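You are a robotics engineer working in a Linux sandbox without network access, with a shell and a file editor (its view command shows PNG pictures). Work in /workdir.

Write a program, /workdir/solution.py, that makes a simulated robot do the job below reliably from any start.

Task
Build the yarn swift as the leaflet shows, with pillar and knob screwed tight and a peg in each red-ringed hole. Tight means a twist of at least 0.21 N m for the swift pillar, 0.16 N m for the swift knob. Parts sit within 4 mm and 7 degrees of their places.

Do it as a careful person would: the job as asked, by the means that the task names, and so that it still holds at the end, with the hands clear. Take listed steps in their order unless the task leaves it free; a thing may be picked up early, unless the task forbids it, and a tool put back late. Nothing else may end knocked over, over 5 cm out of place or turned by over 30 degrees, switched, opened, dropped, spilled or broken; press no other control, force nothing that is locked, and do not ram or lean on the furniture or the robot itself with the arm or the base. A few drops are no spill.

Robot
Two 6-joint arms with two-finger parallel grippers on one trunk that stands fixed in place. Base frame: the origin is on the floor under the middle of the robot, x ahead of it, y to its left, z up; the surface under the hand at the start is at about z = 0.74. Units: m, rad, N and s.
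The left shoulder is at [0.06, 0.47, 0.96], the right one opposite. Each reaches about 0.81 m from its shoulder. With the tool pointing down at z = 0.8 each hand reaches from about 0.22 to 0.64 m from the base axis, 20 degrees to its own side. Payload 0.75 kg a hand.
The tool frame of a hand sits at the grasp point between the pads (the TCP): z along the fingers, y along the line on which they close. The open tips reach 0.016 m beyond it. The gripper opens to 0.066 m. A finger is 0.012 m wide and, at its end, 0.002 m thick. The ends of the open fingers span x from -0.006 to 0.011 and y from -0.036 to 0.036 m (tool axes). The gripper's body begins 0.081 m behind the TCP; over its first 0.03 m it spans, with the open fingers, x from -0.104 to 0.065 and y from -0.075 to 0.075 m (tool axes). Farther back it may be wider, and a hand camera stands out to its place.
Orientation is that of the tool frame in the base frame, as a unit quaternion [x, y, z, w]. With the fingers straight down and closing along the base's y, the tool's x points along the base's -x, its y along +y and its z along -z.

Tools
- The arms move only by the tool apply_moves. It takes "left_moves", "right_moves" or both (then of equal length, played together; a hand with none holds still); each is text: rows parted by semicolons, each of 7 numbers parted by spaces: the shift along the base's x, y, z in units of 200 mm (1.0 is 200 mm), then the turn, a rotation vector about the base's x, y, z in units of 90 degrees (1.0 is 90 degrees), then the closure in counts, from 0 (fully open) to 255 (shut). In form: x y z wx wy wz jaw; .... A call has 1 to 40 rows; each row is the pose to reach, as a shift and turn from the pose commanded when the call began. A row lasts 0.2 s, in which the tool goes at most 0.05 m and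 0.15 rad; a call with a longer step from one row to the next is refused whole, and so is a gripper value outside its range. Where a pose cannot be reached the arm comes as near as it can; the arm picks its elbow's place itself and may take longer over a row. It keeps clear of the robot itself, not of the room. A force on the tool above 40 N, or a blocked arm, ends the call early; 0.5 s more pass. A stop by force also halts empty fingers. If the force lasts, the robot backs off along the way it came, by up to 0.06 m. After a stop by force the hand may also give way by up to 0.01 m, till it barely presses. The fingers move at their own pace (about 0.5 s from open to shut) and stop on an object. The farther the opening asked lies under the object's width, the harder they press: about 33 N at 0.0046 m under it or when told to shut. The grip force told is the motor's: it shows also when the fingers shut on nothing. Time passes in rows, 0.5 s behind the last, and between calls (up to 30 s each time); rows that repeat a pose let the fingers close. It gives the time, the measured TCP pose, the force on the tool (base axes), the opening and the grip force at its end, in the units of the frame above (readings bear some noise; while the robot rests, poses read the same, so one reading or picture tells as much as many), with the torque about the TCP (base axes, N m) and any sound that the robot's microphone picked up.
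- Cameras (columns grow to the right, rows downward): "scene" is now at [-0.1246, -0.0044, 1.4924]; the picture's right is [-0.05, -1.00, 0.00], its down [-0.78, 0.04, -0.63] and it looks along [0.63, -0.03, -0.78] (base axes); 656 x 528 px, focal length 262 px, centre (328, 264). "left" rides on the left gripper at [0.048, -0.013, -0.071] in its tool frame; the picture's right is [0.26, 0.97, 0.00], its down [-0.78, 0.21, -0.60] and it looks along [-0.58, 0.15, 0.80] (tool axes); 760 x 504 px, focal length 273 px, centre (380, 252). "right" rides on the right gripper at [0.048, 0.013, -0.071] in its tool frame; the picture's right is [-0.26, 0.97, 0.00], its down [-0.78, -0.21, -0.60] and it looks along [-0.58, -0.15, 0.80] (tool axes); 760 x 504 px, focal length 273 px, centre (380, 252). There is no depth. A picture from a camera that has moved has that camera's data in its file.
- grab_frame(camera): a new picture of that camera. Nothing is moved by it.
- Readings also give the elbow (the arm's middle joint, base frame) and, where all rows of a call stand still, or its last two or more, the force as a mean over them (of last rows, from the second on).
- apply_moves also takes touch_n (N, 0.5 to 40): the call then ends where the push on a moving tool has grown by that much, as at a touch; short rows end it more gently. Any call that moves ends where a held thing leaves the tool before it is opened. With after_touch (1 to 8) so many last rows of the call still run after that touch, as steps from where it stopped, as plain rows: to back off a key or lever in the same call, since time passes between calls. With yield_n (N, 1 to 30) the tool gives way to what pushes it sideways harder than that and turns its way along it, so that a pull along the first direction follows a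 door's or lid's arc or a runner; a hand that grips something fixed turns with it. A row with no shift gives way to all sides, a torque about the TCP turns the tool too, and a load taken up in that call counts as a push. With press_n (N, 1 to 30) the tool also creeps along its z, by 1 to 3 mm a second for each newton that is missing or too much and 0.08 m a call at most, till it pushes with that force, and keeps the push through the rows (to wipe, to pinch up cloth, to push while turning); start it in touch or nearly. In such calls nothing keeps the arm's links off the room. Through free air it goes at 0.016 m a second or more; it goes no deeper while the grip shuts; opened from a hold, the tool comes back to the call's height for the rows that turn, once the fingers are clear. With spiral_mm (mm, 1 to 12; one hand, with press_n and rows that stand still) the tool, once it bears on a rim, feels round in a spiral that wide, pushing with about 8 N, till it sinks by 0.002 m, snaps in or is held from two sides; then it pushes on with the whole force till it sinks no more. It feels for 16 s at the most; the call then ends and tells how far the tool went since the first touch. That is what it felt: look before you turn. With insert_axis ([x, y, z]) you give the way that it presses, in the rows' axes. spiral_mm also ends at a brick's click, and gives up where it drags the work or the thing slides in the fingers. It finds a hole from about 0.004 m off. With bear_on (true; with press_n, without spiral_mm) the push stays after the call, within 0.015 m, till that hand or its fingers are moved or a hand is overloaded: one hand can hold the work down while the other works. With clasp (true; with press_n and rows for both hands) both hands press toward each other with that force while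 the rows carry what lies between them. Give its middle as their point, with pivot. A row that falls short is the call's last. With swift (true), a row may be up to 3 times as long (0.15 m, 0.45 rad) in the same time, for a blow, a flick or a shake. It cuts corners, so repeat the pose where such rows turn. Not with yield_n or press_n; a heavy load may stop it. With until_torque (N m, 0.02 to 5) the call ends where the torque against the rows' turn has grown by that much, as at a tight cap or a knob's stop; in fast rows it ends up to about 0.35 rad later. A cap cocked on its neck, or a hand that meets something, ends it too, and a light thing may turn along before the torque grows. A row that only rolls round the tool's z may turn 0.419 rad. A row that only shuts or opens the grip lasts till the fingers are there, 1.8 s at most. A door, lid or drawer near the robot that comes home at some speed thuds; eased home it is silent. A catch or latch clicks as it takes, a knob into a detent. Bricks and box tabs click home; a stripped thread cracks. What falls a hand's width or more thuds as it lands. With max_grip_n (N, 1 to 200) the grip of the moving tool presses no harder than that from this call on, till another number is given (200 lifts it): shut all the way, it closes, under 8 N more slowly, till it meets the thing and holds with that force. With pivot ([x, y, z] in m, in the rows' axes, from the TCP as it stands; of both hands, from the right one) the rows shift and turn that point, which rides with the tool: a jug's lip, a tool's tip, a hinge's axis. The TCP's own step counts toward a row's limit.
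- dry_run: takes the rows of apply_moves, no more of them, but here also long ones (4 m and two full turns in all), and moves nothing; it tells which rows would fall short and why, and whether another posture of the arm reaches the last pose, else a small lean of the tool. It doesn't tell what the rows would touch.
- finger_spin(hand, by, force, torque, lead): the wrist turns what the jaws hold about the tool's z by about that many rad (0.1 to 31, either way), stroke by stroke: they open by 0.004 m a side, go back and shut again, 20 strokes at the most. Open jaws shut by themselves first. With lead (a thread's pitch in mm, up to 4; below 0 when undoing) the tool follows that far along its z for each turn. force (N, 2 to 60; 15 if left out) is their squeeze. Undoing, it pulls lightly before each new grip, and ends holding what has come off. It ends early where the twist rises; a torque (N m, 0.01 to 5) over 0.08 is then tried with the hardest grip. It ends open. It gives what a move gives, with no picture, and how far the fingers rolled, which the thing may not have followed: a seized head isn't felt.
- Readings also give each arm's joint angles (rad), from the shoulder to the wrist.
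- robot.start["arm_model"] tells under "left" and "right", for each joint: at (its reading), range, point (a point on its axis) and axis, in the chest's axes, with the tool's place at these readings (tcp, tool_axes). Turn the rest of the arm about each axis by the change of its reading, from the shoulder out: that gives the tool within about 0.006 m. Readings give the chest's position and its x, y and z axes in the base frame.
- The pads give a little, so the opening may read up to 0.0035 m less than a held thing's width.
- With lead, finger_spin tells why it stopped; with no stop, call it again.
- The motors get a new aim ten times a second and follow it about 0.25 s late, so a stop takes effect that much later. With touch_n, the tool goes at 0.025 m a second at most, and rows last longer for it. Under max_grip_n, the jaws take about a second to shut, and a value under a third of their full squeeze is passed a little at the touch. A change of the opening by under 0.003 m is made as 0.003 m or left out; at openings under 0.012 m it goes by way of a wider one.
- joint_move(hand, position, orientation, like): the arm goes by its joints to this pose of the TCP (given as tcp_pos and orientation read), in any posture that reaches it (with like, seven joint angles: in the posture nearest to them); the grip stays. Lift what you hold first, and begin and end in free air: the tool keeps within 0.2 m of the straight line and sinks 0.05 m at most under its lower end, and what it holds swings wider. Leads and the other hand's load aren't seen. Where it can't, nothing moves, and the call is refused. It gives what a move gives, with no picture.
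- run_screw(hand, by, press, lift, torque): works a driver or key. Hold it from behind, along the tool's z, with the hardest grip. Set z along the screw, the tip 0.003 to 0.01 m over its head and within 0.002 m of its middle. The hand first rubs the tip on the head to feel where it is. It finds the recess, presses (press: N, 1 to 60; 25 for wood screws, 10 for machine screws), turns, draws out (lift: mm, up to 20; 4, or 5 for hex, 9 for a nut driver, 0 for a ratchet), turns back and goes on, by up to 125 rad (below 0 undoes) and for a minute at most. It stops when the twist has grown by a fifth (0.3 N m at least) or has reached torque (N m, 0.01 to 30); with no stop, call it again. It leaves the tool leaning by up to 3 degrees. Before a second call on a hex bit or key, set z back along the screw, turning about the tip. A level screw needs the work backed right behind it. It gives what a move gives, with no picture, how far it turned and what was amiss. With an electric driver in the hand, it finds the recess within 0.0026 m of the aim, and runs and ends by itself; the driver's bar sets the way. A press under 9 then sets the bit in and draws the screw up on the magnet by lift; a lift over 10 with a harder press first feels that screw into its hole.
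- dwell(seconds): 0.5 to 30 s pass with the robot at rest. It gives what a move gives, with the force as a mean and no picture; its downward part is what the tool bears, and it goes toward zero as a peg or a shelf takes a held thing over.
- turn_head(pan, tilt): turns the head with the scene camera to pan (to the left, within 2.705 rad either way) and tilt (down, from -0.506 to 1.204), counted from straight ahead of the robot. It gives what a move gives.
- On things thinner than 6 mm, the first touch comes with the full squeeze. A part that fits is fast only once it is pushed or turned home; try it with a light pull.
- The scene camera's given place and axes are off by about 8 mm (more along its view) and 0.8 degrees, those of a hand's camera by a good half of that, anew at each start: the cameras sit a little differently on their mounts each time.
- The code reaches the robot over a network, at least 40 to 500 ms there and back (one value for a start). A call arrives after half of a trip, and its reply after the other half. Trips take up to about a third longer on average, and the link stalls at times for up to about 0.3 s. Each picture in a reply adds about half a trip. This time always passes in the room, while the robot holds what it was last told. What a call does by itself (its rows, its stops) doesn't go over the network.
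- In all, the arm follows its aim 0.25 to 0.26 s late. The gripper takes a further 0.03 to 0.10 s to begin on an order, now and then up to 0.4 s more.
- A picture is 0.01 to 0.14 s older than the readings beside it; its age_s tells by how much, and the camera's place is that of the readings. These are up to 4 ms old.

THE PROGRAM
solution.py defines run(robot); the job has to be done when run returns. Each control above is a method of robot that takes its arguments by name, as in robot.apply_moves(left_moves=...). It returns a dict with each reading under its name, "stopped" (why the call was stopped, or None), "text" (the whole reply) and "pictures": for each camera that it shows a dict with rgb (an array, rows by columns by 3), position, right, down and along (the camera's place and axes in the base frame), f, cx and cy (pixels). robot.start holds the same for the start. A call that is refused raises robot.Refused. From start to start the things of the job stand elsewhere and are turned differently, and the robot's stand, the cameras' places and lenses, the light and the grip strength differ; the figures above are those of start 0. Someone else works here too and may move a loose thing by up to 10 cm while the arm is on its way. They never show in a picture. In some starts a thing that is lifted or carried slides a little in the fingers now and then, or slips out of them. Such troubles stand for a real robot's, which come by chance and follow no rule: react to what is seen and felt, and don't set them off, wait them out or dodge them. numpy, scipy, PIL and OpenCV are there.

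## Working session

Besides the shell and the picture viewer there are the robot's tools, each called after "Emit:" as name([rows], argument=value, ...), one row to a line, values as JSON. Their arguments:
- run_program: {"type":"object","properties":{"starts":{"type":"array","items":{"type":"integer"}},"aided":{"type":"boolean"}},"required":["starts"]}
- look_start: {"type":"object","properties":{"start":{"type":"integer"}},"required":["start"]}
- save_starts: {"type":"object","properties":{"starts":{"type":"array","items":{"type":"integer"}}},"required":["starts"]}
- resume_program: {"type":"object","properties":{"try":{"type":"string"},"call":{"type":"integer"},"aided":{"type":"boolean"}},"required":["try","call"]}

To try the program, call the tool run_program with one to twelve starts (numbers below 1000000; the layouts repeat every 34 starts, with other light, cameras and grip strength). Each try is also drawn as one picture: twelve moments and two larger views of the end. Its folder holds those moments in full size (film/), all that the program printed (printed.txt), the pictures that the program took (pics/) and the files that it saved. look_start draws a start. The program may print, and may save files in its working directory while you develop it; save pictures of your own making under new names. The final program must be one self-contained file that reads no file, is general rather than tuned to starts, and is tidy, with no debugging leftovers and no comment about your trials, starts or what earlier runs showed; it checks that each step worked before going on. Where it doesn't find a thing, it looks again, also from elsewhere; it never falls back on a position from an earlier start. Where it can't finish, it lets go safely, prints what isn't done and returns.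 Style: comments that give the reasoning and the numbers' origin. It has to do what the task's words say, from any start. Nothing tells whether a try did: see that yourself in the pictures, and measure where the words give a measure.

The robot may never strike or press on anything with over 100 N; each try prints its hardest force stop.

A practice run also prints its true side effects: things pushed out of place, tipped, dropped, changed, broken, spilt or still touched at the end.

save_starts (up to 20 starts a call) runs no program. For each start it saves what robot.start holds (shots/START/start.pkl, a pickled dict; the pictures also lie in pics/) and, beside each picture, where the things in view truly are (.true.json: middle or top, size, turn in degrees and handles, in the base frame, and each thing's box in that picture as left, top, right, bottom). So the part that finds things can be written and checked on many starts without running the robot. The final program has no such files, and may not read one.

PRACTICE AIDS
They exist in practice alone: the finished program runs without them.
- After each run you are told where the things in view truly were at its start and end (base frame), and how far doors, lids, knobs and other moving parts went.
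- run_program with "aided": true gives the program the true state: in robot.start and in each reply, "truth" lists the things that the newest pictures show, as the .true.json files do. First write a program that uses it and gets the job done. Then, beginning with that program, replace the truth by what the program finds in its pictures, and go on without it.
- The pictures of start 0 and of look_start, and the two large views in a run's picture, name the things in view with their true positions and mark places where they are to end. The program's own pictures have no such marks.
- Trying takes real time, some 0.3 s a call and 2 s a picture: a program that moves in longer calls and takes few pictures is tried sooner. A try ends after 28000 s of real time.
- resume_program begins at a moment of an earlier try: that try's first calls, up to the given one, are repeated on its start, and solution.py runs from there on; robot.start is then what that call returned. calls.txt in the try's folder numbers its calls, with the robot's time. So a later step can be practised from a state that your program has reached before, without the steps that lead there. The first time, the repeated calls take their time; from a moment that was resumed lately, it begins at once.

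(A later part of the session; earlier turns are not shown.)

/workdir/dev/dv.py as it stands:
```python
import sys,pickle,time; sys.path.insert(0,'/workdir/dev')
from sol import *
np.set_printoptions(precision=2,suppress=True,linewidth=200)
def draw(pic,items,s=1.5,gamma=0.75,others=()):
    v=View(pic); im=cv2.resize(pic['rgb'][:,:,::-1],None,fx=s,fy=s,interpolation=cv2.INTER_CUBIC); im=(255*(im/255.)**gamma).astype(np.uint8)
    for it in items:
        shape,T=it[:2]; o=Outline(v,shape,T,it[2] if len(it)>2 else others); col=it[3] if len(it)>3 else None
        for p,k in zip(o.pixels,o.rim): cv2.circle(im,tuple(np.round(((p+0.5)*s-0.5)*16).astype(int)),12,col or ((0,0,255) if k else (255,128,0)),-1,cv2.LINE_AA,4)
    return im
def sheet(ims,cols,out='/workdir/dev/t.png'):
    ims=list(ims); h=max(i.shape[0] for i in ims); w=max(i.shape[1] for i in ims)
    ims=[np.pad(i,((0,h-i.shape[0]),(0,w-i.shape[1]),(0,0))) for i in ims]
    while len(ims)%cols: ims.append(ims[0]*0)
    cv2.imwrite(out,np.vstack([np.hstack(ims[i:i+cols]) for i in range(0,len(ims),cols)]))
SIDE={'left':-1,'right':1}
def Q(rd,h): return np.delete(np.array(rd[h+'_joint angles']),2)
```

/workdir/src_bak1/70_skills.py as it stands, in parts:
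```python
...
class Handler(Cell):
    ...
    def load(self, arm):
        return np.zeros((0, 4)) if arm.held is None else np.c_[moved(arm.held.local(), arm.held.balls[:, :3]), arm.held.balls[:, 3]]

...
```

```bash
cd /workdir && sed -n 205,275p runs/034_start42/log.txt | cut -c1-220; cat dev/t36.py; cat dev/t45.py; cat dev/replay.py; grep -n "^56[0-4]\|^55[5-9]" runs/034_start42/calls.txt | cut -c1-250
```

```text
   look 524 l block 100/98/99 z0.7 d0.2 | p1 91/90/98 z2.0 d0.7 | p2 82/73/98 z0.8 d0.2 | p3 100/74/96 z1.0 d0.3
   look 526 l block 99/97/99 z1.3 d0.5 | p1 90/83/89 z1.4 d0.5 | p2 94/57/94 z0.4 d0.1 | **p3 100/34/91 z0.8 d0.2
   shut 14.6 miss [-0.  -0.  -0.5 -0.7  2.4  0.3]
   look 530 l block 85/87/86 z0.3 d0.2 | **p2 18/7/99 z0.4 d0.1 | **p3 35/13/97 z0.7 d0.2 | p1 92/82/81 z0.4 d0.7
>> insert #530 t=698 left seat(lower arm [472.  62. 824.])
   look 533 l lower 93/90/87 z0.6 d0.3 | upper 97/96/98 z0.4 d0.1 | foot 99/97/95 z0.6 d0.2 | block 90/83/90 z0.6 d0.7 | p1 93/78/85 z0.3 d0.1
   look 535 l lower 91/88/86 z0.5 d0.2 | upper 100/96/99 z0.4 d0.1 | foot 99/96/93 z0.4 d0.2 | block 97/84/79 z0.2 d0.1 | p1 93/86/84 z0.6 d0.1
   lined up #541 [ 0.7 -0.2 -0.2 -2.5 -2.4  1.1]
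   sunk #544 -0.2 F [0.5, -1.1, 2.8]
   look 545 l lower 84/81/84 z1.1 d0.5 | foot 100/95/100 z1.0 d0.4 | p1 94/78/80 z0.4 d0.5
   look 549 l lower 99/99/99 z0.7 d0.4 | upper 100/97/98 z1.1 d0.2 | foot 92/84/88 z0.5 d0.2 | p1 98/97/98 z1.0 d0.4 | block 100/86/79 z0.6 d0.5
   inserted [('p1', np.float64(0.4))]
>> clasp #549 t=722 left peg 2 grip(lean 25 at [-1.  0. 57.])
   look 554 l block 100/90/99 z0.3 d0.3 | p2 91/85/98 z1.5 d0.8 | p3 100/87/98 z1.2 d0.4
   look 556 l block 100/80/100 z0.5 d0.3 | p2 88/80/83 z1.1 d0.4 | p3 94/55/93 z0.7 d0.2
   shut 14.6 miss [0.6 0.5 1.  1.  0.9 2.1]
   look 560 l **block 90/0/95 z1.1 d0.8 | **p3 17/5/99 z0.9 d1.4 | p2 93/88/80 z1.3 d1.1
>> insert #560 t=735 left seat(lower arm [244.  52. 824.])
   !! call 562 joint_move stopped (left hand): the held thing left the tool; the commanded pose is now the measured one {'heard': 'thud', 'stopped (left hand)': 'the held thing left the tool; the commanded pose is now th
Trouble: the left arm did not get there: stopped (left hand): the held thing left the tool; the commanded pose is now the measured one.
>> free_hands #562 t=739 
   !! call 564 dwell None {'heard': 'thud, thud'}
   look 566 H leaflet 100/98/87 z0.2 d0.2 | foot 98/96/88 z0.5 d0.5 | block 100/97/99 z0.7 d0.9
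>> find #566 t=743 peg 2
   look 567 H 
   look 570 l lower 100/98/95 z0.8 d0.9 | upper 98/98/91 z1.0 d0.4 | foot 95/97/96 z0.9 d0.6 | cross 99/97/94 z0.6 d0.4 | pillar 85/79/79 z0.6 d0.3 | p1 100/98/98 z0.3 d0.2 | knob 72/67/88 z0.9 d0.4
   look 576 r upper 94/95/91 z0.9 d0.5 | lower 95/97/85 z2.4 d1.2 | foot 98/99/99 z1.0 d0.3 | cross 97/95/99 z0.7 d0.2 | **pillar 0/68/42 z1.6 d0.5 | **p1 96/33/98 z0.6 d0.3 | **knob 55/49/75 z1.9 d0.7
   look 582 l lower 100/94/97 z0.5 d0.3 | foot 100/98/99 z0.9 d0.6 | cross 92/93/96 z0.7 d0.2 | block 100/99/99 z0.8 d0.6 | p3 100/75/93 z0.7 d0.3
   look 586 l upper 95/98/95 z0.8 d0.7 | lower 96/97/93 z1.8 d0.4 | foot 92/88/100 z1.2 d0.4 | cross 99/97/99 z0.3 d0.1 | pillar 68/55/57 z0.0 d0.0 | p4 100/98/97 z0.4 d0.1 | knob 92/89/81 z2.0 d0.7
   look 593 r **?p2 83/43/99 z0.3 d3.4 | upper 93/95/97 z1.3 d1.7 | lower 97/97/96 z2.0 d1.1 | foot 93/97/98 z1.9 d0.8 | cross 89/86/90 z0.6 d0.1 | **p4 100/45/97 z1.1 d0.4 | pillar 85/79/68 z0.4 d0.2 | p1 98/93/97 z0.3 
   look 600 l lower 98/98/91 z1.2 d0.6 | upper 100/99/96 z1.0 d0.2 | foot 99/96/99 z0.2 d0.1 | p1 91/96/91 z0.7 d0.2 | p4 100/83/98 z0.6 d0.2
   look 605 r lower 96/97/95 z0.8 d0.4 | upper 100/98/89 z1.0 d0.1 | foot 83/85/96 z1.4 d0.6 | cross 100/98/99 z1.3 d0.5 | p1 91/87/87 z0.5 d0.1 | pillar 74/67/53 z0.7 d0.2 | **knob 60/57/59 z2.3 d0.8
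   look 609 l block 100/88/99 z0.5 d0.8
   look 612 l block 98/96/98 z0.4 d0.2
   look 616 l block 100/98/99 z0.4 d0.4 | p3 97/93/99 z1.0 d0.4
   look 619 l 
   look 623 r 
   look 627 r **?p2 45/45/74 z1.1 d7.1 | p4 83/93/86 z0.6 d1.2
   look 633 l upper 100/96/98 z0.9 d0.9 | foot 100/95/98 z0.9 d0.4 | **p4 100/10/99 z1.0 d0.2
   look 639 r foot 85/76/98 z0.4 d0.4 | cross 100/95/95 z1.0 d0.4
   look 643 l block 100/89/100 z0.3 d0.5
   look 647 r 
   look 651 l 
   look 654 l 
   look 658 r 
   look 661 r 
   look 665 l 
   look 669 r 
   look 672 r **?p2 27/34/59 z0.7 d4.2
   look 675 r 
   look 678 r 
Trouble: the peg 2 is nowhere to be seen.
>> free_hands #678 t=882 
   look 683 H leaflet 100/98/87 z0.4 d0.4 | foot 97/94/86 z0.4 d0.3 | block 100/97/99 z0.3 d0.3
>> find #683 t=889 peg 2
   look 684 H 
   look 687 l upper 97/98/90 z0.9 d1.3 | lower 99/98/95 z0.5 d0.1 | foot 91/96/98 z0.9 d0.4 | cross 99/97/95 z0.5 d0.2 | pillar 82/76/83 z0.4 d0.2 | p1 100/98/98 z0.2 d0.1 | knob 76/74/89 z0.4 d0.1
   look 693 r upper 95/95/90 z0.6 d0.3 | lower 96/96/87 z1.7 d0.7 | foot 100/99/99 z0.9 d0.2 | cross 98/97/99 z0.8 d0.3 | **pillar 0/74/41 z1.5 d0.5 | **p1 96/33/99 z0.4 d0.1 | **knob 59/54/83 z1.2 d0.4
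   look 699 l lower 100/94/96 z0.3 d0.2 | foot 99/98/99 z0.8 d0.5 | cross 96/97/97 z0.7 d0.3 | block 99/98/99 z0.9 d0.6 | p3 100/69/94 z0.4 d0.2
   look 703 l upper 93/97/96 z0.9 d0.6 | lower 96/98/93 z1.4 d0.3 | foot 90/91/100 z0.9 d0.3 | cross 98/96/98 z0.5 d0.1 | pillar 67/50/61 z0.1 d0.0 | p4 98/98/98 z0.3 d0.1 | knob 100/96/78 z1.2 d0.3
   look 710 r ?p2 100/67/99 z0.5 d3.0 | upper 96/94/97 z1.6 d1.5 | lower 97/97/96 z1.4 d0.6 | foot 96/98/98 z1.6 d0.6 | cross 91/89/90 z0.6 d0.1 | p4 98/50/98 z0.9 d0.3 | pillar 81/70/65 z0.2 d0.1 | p1 100/93/98 z0.2 d0.
>> clasp #710 t=921 left peg 3 grip(lean 25 at [-1.  0. 57.])
   look 716 l block 97/96/99 z0.4 d0.4 | p3 91/88/93 z1.2 d0.4
   look 718 l block 99/97/99 z0.5 d0.2 | p3 94/91/83 z1.2 d0.4
   shut 14.6 miss [ 0.3 -0.2  0.1 -4.8  2.3  3.7]
   look 722 l block 94/90/99 z1.0 d1.4 | p3 92/92/77 z1.2 d0.5
>> insert #722 t=937 left seat(upper arm [354. 170. 823.])
   look 724 l upper 98/98/96 z0.9 d0.6 | lower 98/97/97 z0.6 d0.1 | cross 62/92/72 z0.3 d0.1 | **pillar 0/67/43 z0.6 d0.2 | knob 76/58/92 z0.6 d0.2 | p3 91/88/84 z0.2 d0.1
   look 726 l upper 97/94/92 z0.6 d0.3 | lower 98/97/97 z0.4 d0.1 | cross 70/91/69 z0.3 d0.1 | **pillar 0/86/48 z0.7 d0.2 | knob 75/63/88 z0.8 d0.2 | p3 90/87/85 z0.1 d0.1
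   lined up #728 [-0.1 -0.  -0.6  0.5  0.9 -4.6]
   sunk #731 8.3 F [1.3, 2.2, 10.3]
from dv import *
run,a,b=sys.argv[1],int(sys.argv[2]),int(sys.argv[3]); h=sys.argv[4] if len(sys.argv)>4 else 'right'
st,log=pickle.load(open('/workdir/runs/%s/rec.pkl'%run,'rb')); line=''
for n,(name,kw,o) in enumerate(log,1):
    if a<=n<=b and name!='grab_frame':
        q=Q(o,h); tw=-np.array(o[h+'_torque'])@forward(SIDE[h],q)[0][:3,2]
        if name=='dwell': line+=' %3d'%(tw*100)
        else: print(line); line='%d t%.1f q5 %.3f xyz %s F %s w %.1f g %.1f tw %3d |'%(n,o['clock'],q[5],np.round(np.array(o[h+'_tcp_pos'])*1000,1),o[h+'_wrist_force'],o[h+'_width']*1000,o[h+'_grasp_force'],tw*100)
print(line)
from replay import *
import re
for run in sys.argv[1:]:
    L=open('/workdir/runs/%s/log.txt'%run).read().split('\n'); st,log=pickle.load(open('/workdir/runs/%s/rec.pkl'%run,'rb'))
    for i,l in enumerate(L):
        m=re.match(r'>> clasp #\d+ t=\d+ (\w+) (.*) grip\(lean (\S+)',l)
        if not m or not L[i+1].startswith('   look'): continue
        n=int(L[i+1].split()[1]); c=replay(run,n); arm=c.last[1].parent; t=[t for t in c.things if t.name==m[2]][0]
        B=hand_balls(arm.side,arm.width); P=moved(arm.pose(),B[:,:3]); gap=(t.shape.distance(moved(inv(t.pose()),P))-B[:,3]).min()
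        q=arm.command+arm.error(arm.weight); sag=step_between(forward(arm.side,q)[0],arm.pose())[:3]
        prev=[o for _,_,o in log[:n] if 'left_tcp_pos' in o]; way=np.array(prev[-1][arm.name+'_tcp_pos'])-prev[-2][arm.name+'_tcp_pos']
        top=moved(t.pose(),t.balls[:,:3])[:,2].max()
        print('RES',run[-2:],n,m[1][0],m[2],m[3],'gap %.1f tips over top %.1f'%(gap*1000,(P[B[:,3]==0][:,2].min()-top)*1000),'sag',np.round(sag*1000),'last leg',np.round(way*1000),'FAIL' if L[i+2].startswith('Trouble') else '')
"""replays a recorded try offline; stops at a given call"""
from ex import *
class Stop(BaseException): pass
class Refused(Exception): pass
class Tape:
    def __init__(s,run,upto):
        s.start,s.tape=pickle.load(open('/workdir/runs/%s/rec.pkl'%run,'rb')); s.k=0; s.upto=upto; s.Refused=Refused
    def __getattr__(s,name):
        if name.startswith('__'): raise AttributeError(name)
        def call(**kw):
            if s.k>=s.upto: raise Stop()
            n,k,out=s.tape[s.k]
            if n!=name and name=='joint_move': raise Refused('refused')
            s.k+=1
            if n!=name: print('DIVERGED at',s.k,n,name); raise Stop()
            return out
        return call
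CELLS=[]
after(Builder,'__init__',lambda s,o,*a:CELLS.append(s))
def replay(run,upto,at_picture=True):
    """the cell just after picture `upto` was taken"""
    os.makedirs('/tmp/rp',exist_ok=True); os.chdir('/tmp/rp')
    f='/workdir/runs/%s/st/%03d.pkl'%(run,upto)
    if at_picture and os.path.exists(f):
        c,pic,camera=pickle.load(open(f,'rb')); c._seen=[]; c.robot.__dict__.update(pic=pic,n=upto); c.last=(View(pic),camera)
        for t,n in zip(c.things,make_things(Room(Belief()))): t.shape,t.balls,t.grips,t.rests,t.approaches=n.shape,n.balls,n.grips,n.rests,n.approaches
        return c
    robot=Rec(Tape(run,upto)); view=Cell.view
    def v(self,camera):
        out=view(self,camera)
        if at_picture and robot.n>=upto: self.last=(out,camera); raise Stop()
        return out
    Cell.view=v
    try: sol.run(robot)
    except Stop: pass
    finally: Cell.view=view
    flush()
    return CELLS[-1]
555:555 729.1 s apply_moves
556:556 729.2 s grab_frame
557:557 731.1 s apply_moves
558:558 732.5 s apply_moves
559:559 734.9 s apply_moves
560:560 734.9 s grab_frame
561:561 736.9 s joint_move
562:562 738.6 s joint_move
563:563 739.7 s dwell
564:564 740.7 s dwell
```

```bash
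cd /workdir/dev && export OMP_NUM_THREADS=1 && python3 t36.py 034_start42 553 566 left; python3 - <<'P'
import pickle,numpy as np
st,log=pickle.load(open('/workdir/runs/034_start42/rec.pkl','rb'))
for n in (561,562):
    name,kw,o=log[n-1]; print(n,name,{k:np.round(v,3) if isinstance(v,list) else v for k,v in kw.items()}); print(o['text'][:900]); print()
print(log[559][2]['left_joint angles'])
P
cat /workdir/runs/034_start42/printed.txt | tail -30; ls /workdir/runs/034_start42
```

```text
553 t727.0 q5 -1.299 xyz [597.8 361.5 861.1] F [0.2, 0.5, 0.6] w 30.6 g 0.1 tw   1 |
555 t729.1 q5 -1.349 xyz [600.7 360.5 831.1] F [-0.3, 0.4, 1.6] w 30.6 g 0.1 tw   1 |
557 t731.1 q5 -1.389 xyz [600.7 360.8 805.4] F [0.7, 0.0, 1.7] w 30.6 g 0.1 tw   0 |
558 t732.5 q5 -1.391 xyz [599.5 360.4 804.5] F [-2.1, -0.3, 2.3] w 14.6 g 30.0 tw  -3 |
559 t734.9 q5 -1.319 xyz [599.6 359.9 853.8] F [0.2, -0.1, -2.9] w 14.6 g 30.0 tw  -1 |
561 t736.9 q5 -1.173 xyz [ 493.   376.7 1051.8] F [4.8, -0.4, 1.6] w 14.6 g 30.1 tw  -3 |
562 t738.6 q5 -0.939 xyz [377.6 139.2 969.4] F [4.0, 2.9, -1.9] w 0.0 g 23.7 tw  10 |   6   4
565 t742.6 q5 -0.375 xyz [ 369.6  575.7 1023. ] F [3.7, 0.5, 1.6] w 0.0 g 23.6 tw   0 |
561 joint_move {'hand': 'left', 'position': array([0.491, 0.379, 1.064]), 'like': array([ 0.023,  0.094,  0.   ,  1.515,  0.431,  1.309, -1.161]), 'orientation': array([ 0.515,  0.823, -0.119,  0.206])}
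clock: 736.9
left_tcp_pos: [0.493, 0.3767, 1.0518]
left_orientation: [0.52, 0.822, -0.125, 0.196]
left_wrist_force: [4.8, -0.4, 1.6]
left_torque: [-0.03, -0.04, -0.03]
left_width: 0.0146
left_grasp_force: 30.1
left_joint angles: [0.03, 0.122, 0.0, 1.517, 0.431, 1.304, -1.173]
left_elbow: [0.156, 0.4668, 1.2509]
right_tcp_pos: [0.3562, -0.5803, 1.0239]
right_orientation: [-0.005, 1.0, 0.012, -0.008]
right_wrist_force: [0.2, 0.1, 0.7]
right_torque: [-0.01, -0.02, 0.02]
right_width: 0.0451
right_grasp_force: 0.0
right_joint angles: [-0.368, -0.119, 0.0, 1.827, 0.017, 1.457, -0.382]
right_elbow: [0.0819, -0.479, 1.2649]
chest position: [-0.0001, -0.0, 0.9601]
chest axes: [[1.0, 0.0001, 0.0], [-0.0001, 1.0, 0.0], [0.0, 0.0, 1.0]]
head pan, tilt: [0.0, 0.852]

562 joint_move {'hand': 'left', 'position': array([0.246, 0.046, 0.939]), 'like': array([ 1.049,  0.175,  0.   ,  1.839,  0.378,  0.747, -0.804]), 'orientation': array([ 0.705,  0.668, -0.173,  0.166])}
clock: 738.6
left_tcp_pos: [0.3776, 0.1392, 0.9694]
left_orientation: [0.633, 0.74, -0.156, 0.167]
left_wrist_force: [4.0, 2.9, -1.9]
left_torque: [-0.23, 0.33, -0.06]
left_width: 0.0
left_grasp_force: 23.7
left_joint angles: [0.667, 0.166, 0.0, 1.737, 0.401, 0.944, -0.939]
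left_elbow: [0.1449, 0.403, 1.2461]
right_tcp_pos: [0.3561, -0.5805, 1.0239]
right_orientation: [-0.005, 1.0, 0.012, -0.008]
right_wrist_force: [0.6, 0.8, 0.5]
right_torque: [0.0, -0.01, -0.04]
right_width: 0.0451
right_grasp_force: 0.1
right_joint angles: [-0.368, -0.119, 0.0, 1.827, 0.017, 1.457, -0.382]
right_elbow: [0.0819, -0.479, 1.2649]
chest position: [-0.0, 0.0001, 0.9601]
chest axes: [[1.0, 0.0, -0.0002], [0.0, 1.0, -0.0003], [0.0002, 0.0003, 1.0]]
head pan, tilt: [0.0, 0.852]
heard: thud
stopped (left hand): the held thing left the tool; the commanded pose is now the measured one

Trouble: the left camera does not show the lower arm where it should be.
Trouble: the left arm did not get there: stopped (left hand): the held thing left the tool; the commanded pose is now the measured one.
Trouble: the peg 2 is nowhere to be seen.
Trouble: no hand can take the peg 2 where it has to go.
Trouble: the peg 2 is nowhere to be seen.
Trouble: no hand can take the peg 2 where it has to go.
Trouble: no hand can take the peg 2 where it has to go.
Trouble: the peg 2 is nowhere to be seen.
Trouble: the peg 2 is nowhere to be seen.
Not done: the pegs put in, the arms' angle checked.
calls.txt
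cp1284.pkl
cp191.pkl
cp222.pkl
cp289.pkl
cp321.pkl
cp474.pkl
cp492.pkl
cp78.pkl
film
film.png
log.txt
ov
pics
printed.txt
rec.pkl
solution.py
stTraceback (most recent call last):
  File "<stdin>", line 5, in <module>
KeyError: 'left_joint angles'
```

View /workdir/runs/034_start42/ov/560.jpg

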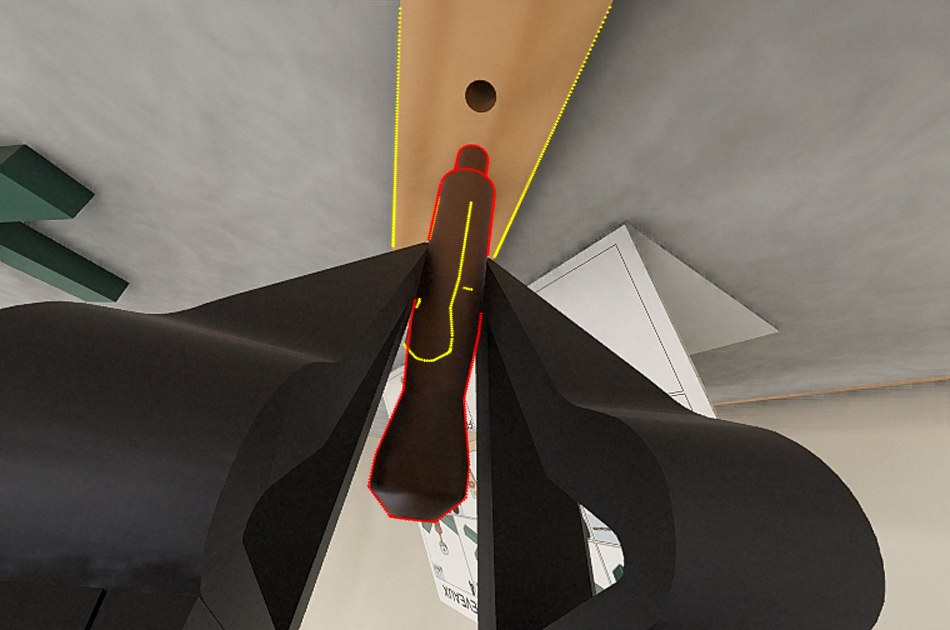

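```bash
cd /workdir && ls runs; grep -l "left the tool" runs/*/log.txt runs/*/printed.txt 2>/dev/null; grep -c "heard" runs/*/log.txt; cat > dev/t46.py <<'P'
import pickle,glob,numpy as np
for f in sorted(glob.glob('/workdir/runs/*/rec.pkl')):
    try: st,log=pickle.load(open(f,'rb'))
    except Exception as e: print(f,e); continue
    ev=[(n,name,o.get('heard'),o.get('stopped')) for n,(name,kw,o) in enumerate(log,1) if o.get('heard') or o.get('stopped')]
    print(f.split('/')[-2],len(log),ev[:6])
P
python3 dev/t46.py | cut -c1-300
```

```text
002_start1
004_start0
005_start5
006_start5
007_start5
008_start30
009_start5
010_start5
011_start5
012_start5
013_start5
014_start5
015_start5
016_start5
017_start5
018_start5
019_start5
020_start5
021_start5
022_start5
023_start5
024_start5
025_start5
026_start5
027_start5
028_start5
029_start5
030_start0
030_start1
030_start10
030_start11
030_start2
030_start3
030_start4
030_start5
030_start6
030_start7
030_start8
030_start9
031_start6
032_start6
033_start0
033_start2
033_start4
033_start6
034_start36
034_start40
034_start42
034_start54
runs/034_start42/log.txt
runs/018_start5/printed.txt
runs/019_start5/printed.txt
runs/021_start5/printed.txt
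runs/034_start42/printed.txt
runs/031_start6/log.txt:0
runs/032_start6/log.txt:0
runs/033_start0/log.txt:0
runs/033_start2/log.txt:0
runs/033_start4/log.txt:0
runs/033_start6/log.txt:0
runs/034_start36/log.txt:0
runs/034_start40/log.txt:0
runs/034_start42/log.txt:2
runs/034_start54/log.txt:0
010_start5 92 []
011_start5 36 []
012_start5 29 []
013_start5 48 []
015_start5 91 []
016_start5 97 []
017_start5 15 []
018_start5 54 [(54, 'apply_moves', None, 'stopped in row 4 (left hand): the held thing left the tool; the commanded pose is now the measured one')]
019_start5 94 [(94, 'apply_moves', None, 'stopped in row 2 (left hand): the held thing left the tool; the commanded pose is now the measured one')]
021_start5 80 [(70, 'apply_moves', None, 'stopped in row 20 (left hand): the torque grew by the amount asked; the commanded pose is now the measured one'), (80, 'apply_moves', None, 'stopped in row 2 (left hand): the held thing left the tool; the commanded pose is now the measured one')]
022_start5 84 []
023_start5 232 []
024_start5 97 []
025_start5 42 []
026_start5 231 []
027_start5 16 []
028_start5 15 []
029_start5 118 []
030_start0 4 []
030_start1 4 []
030_start10 4 []
030_start11 4 []
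030_start2 4 []
030_start3 4 []
030_start4 4 []
030_start5 4 []
030_start6 4 []
030_start7 4 []
030_start8 4 []
030_start9 4 []
031_start6 163 []
032_start6 663 []
033_start0 791 []
033_start2 1168 []
033_start4 796 []
033_start6 376 []
034_start36 731 []
034_start40 717 []
034_start42 1288 [(562, 'joint_move', 'thud', 'stopped (left hand): the held thing left the tool; the commanded pose is now the measured one'), (564, 'dwell', 'thud, thud', None)]
034_start54 669 []
```

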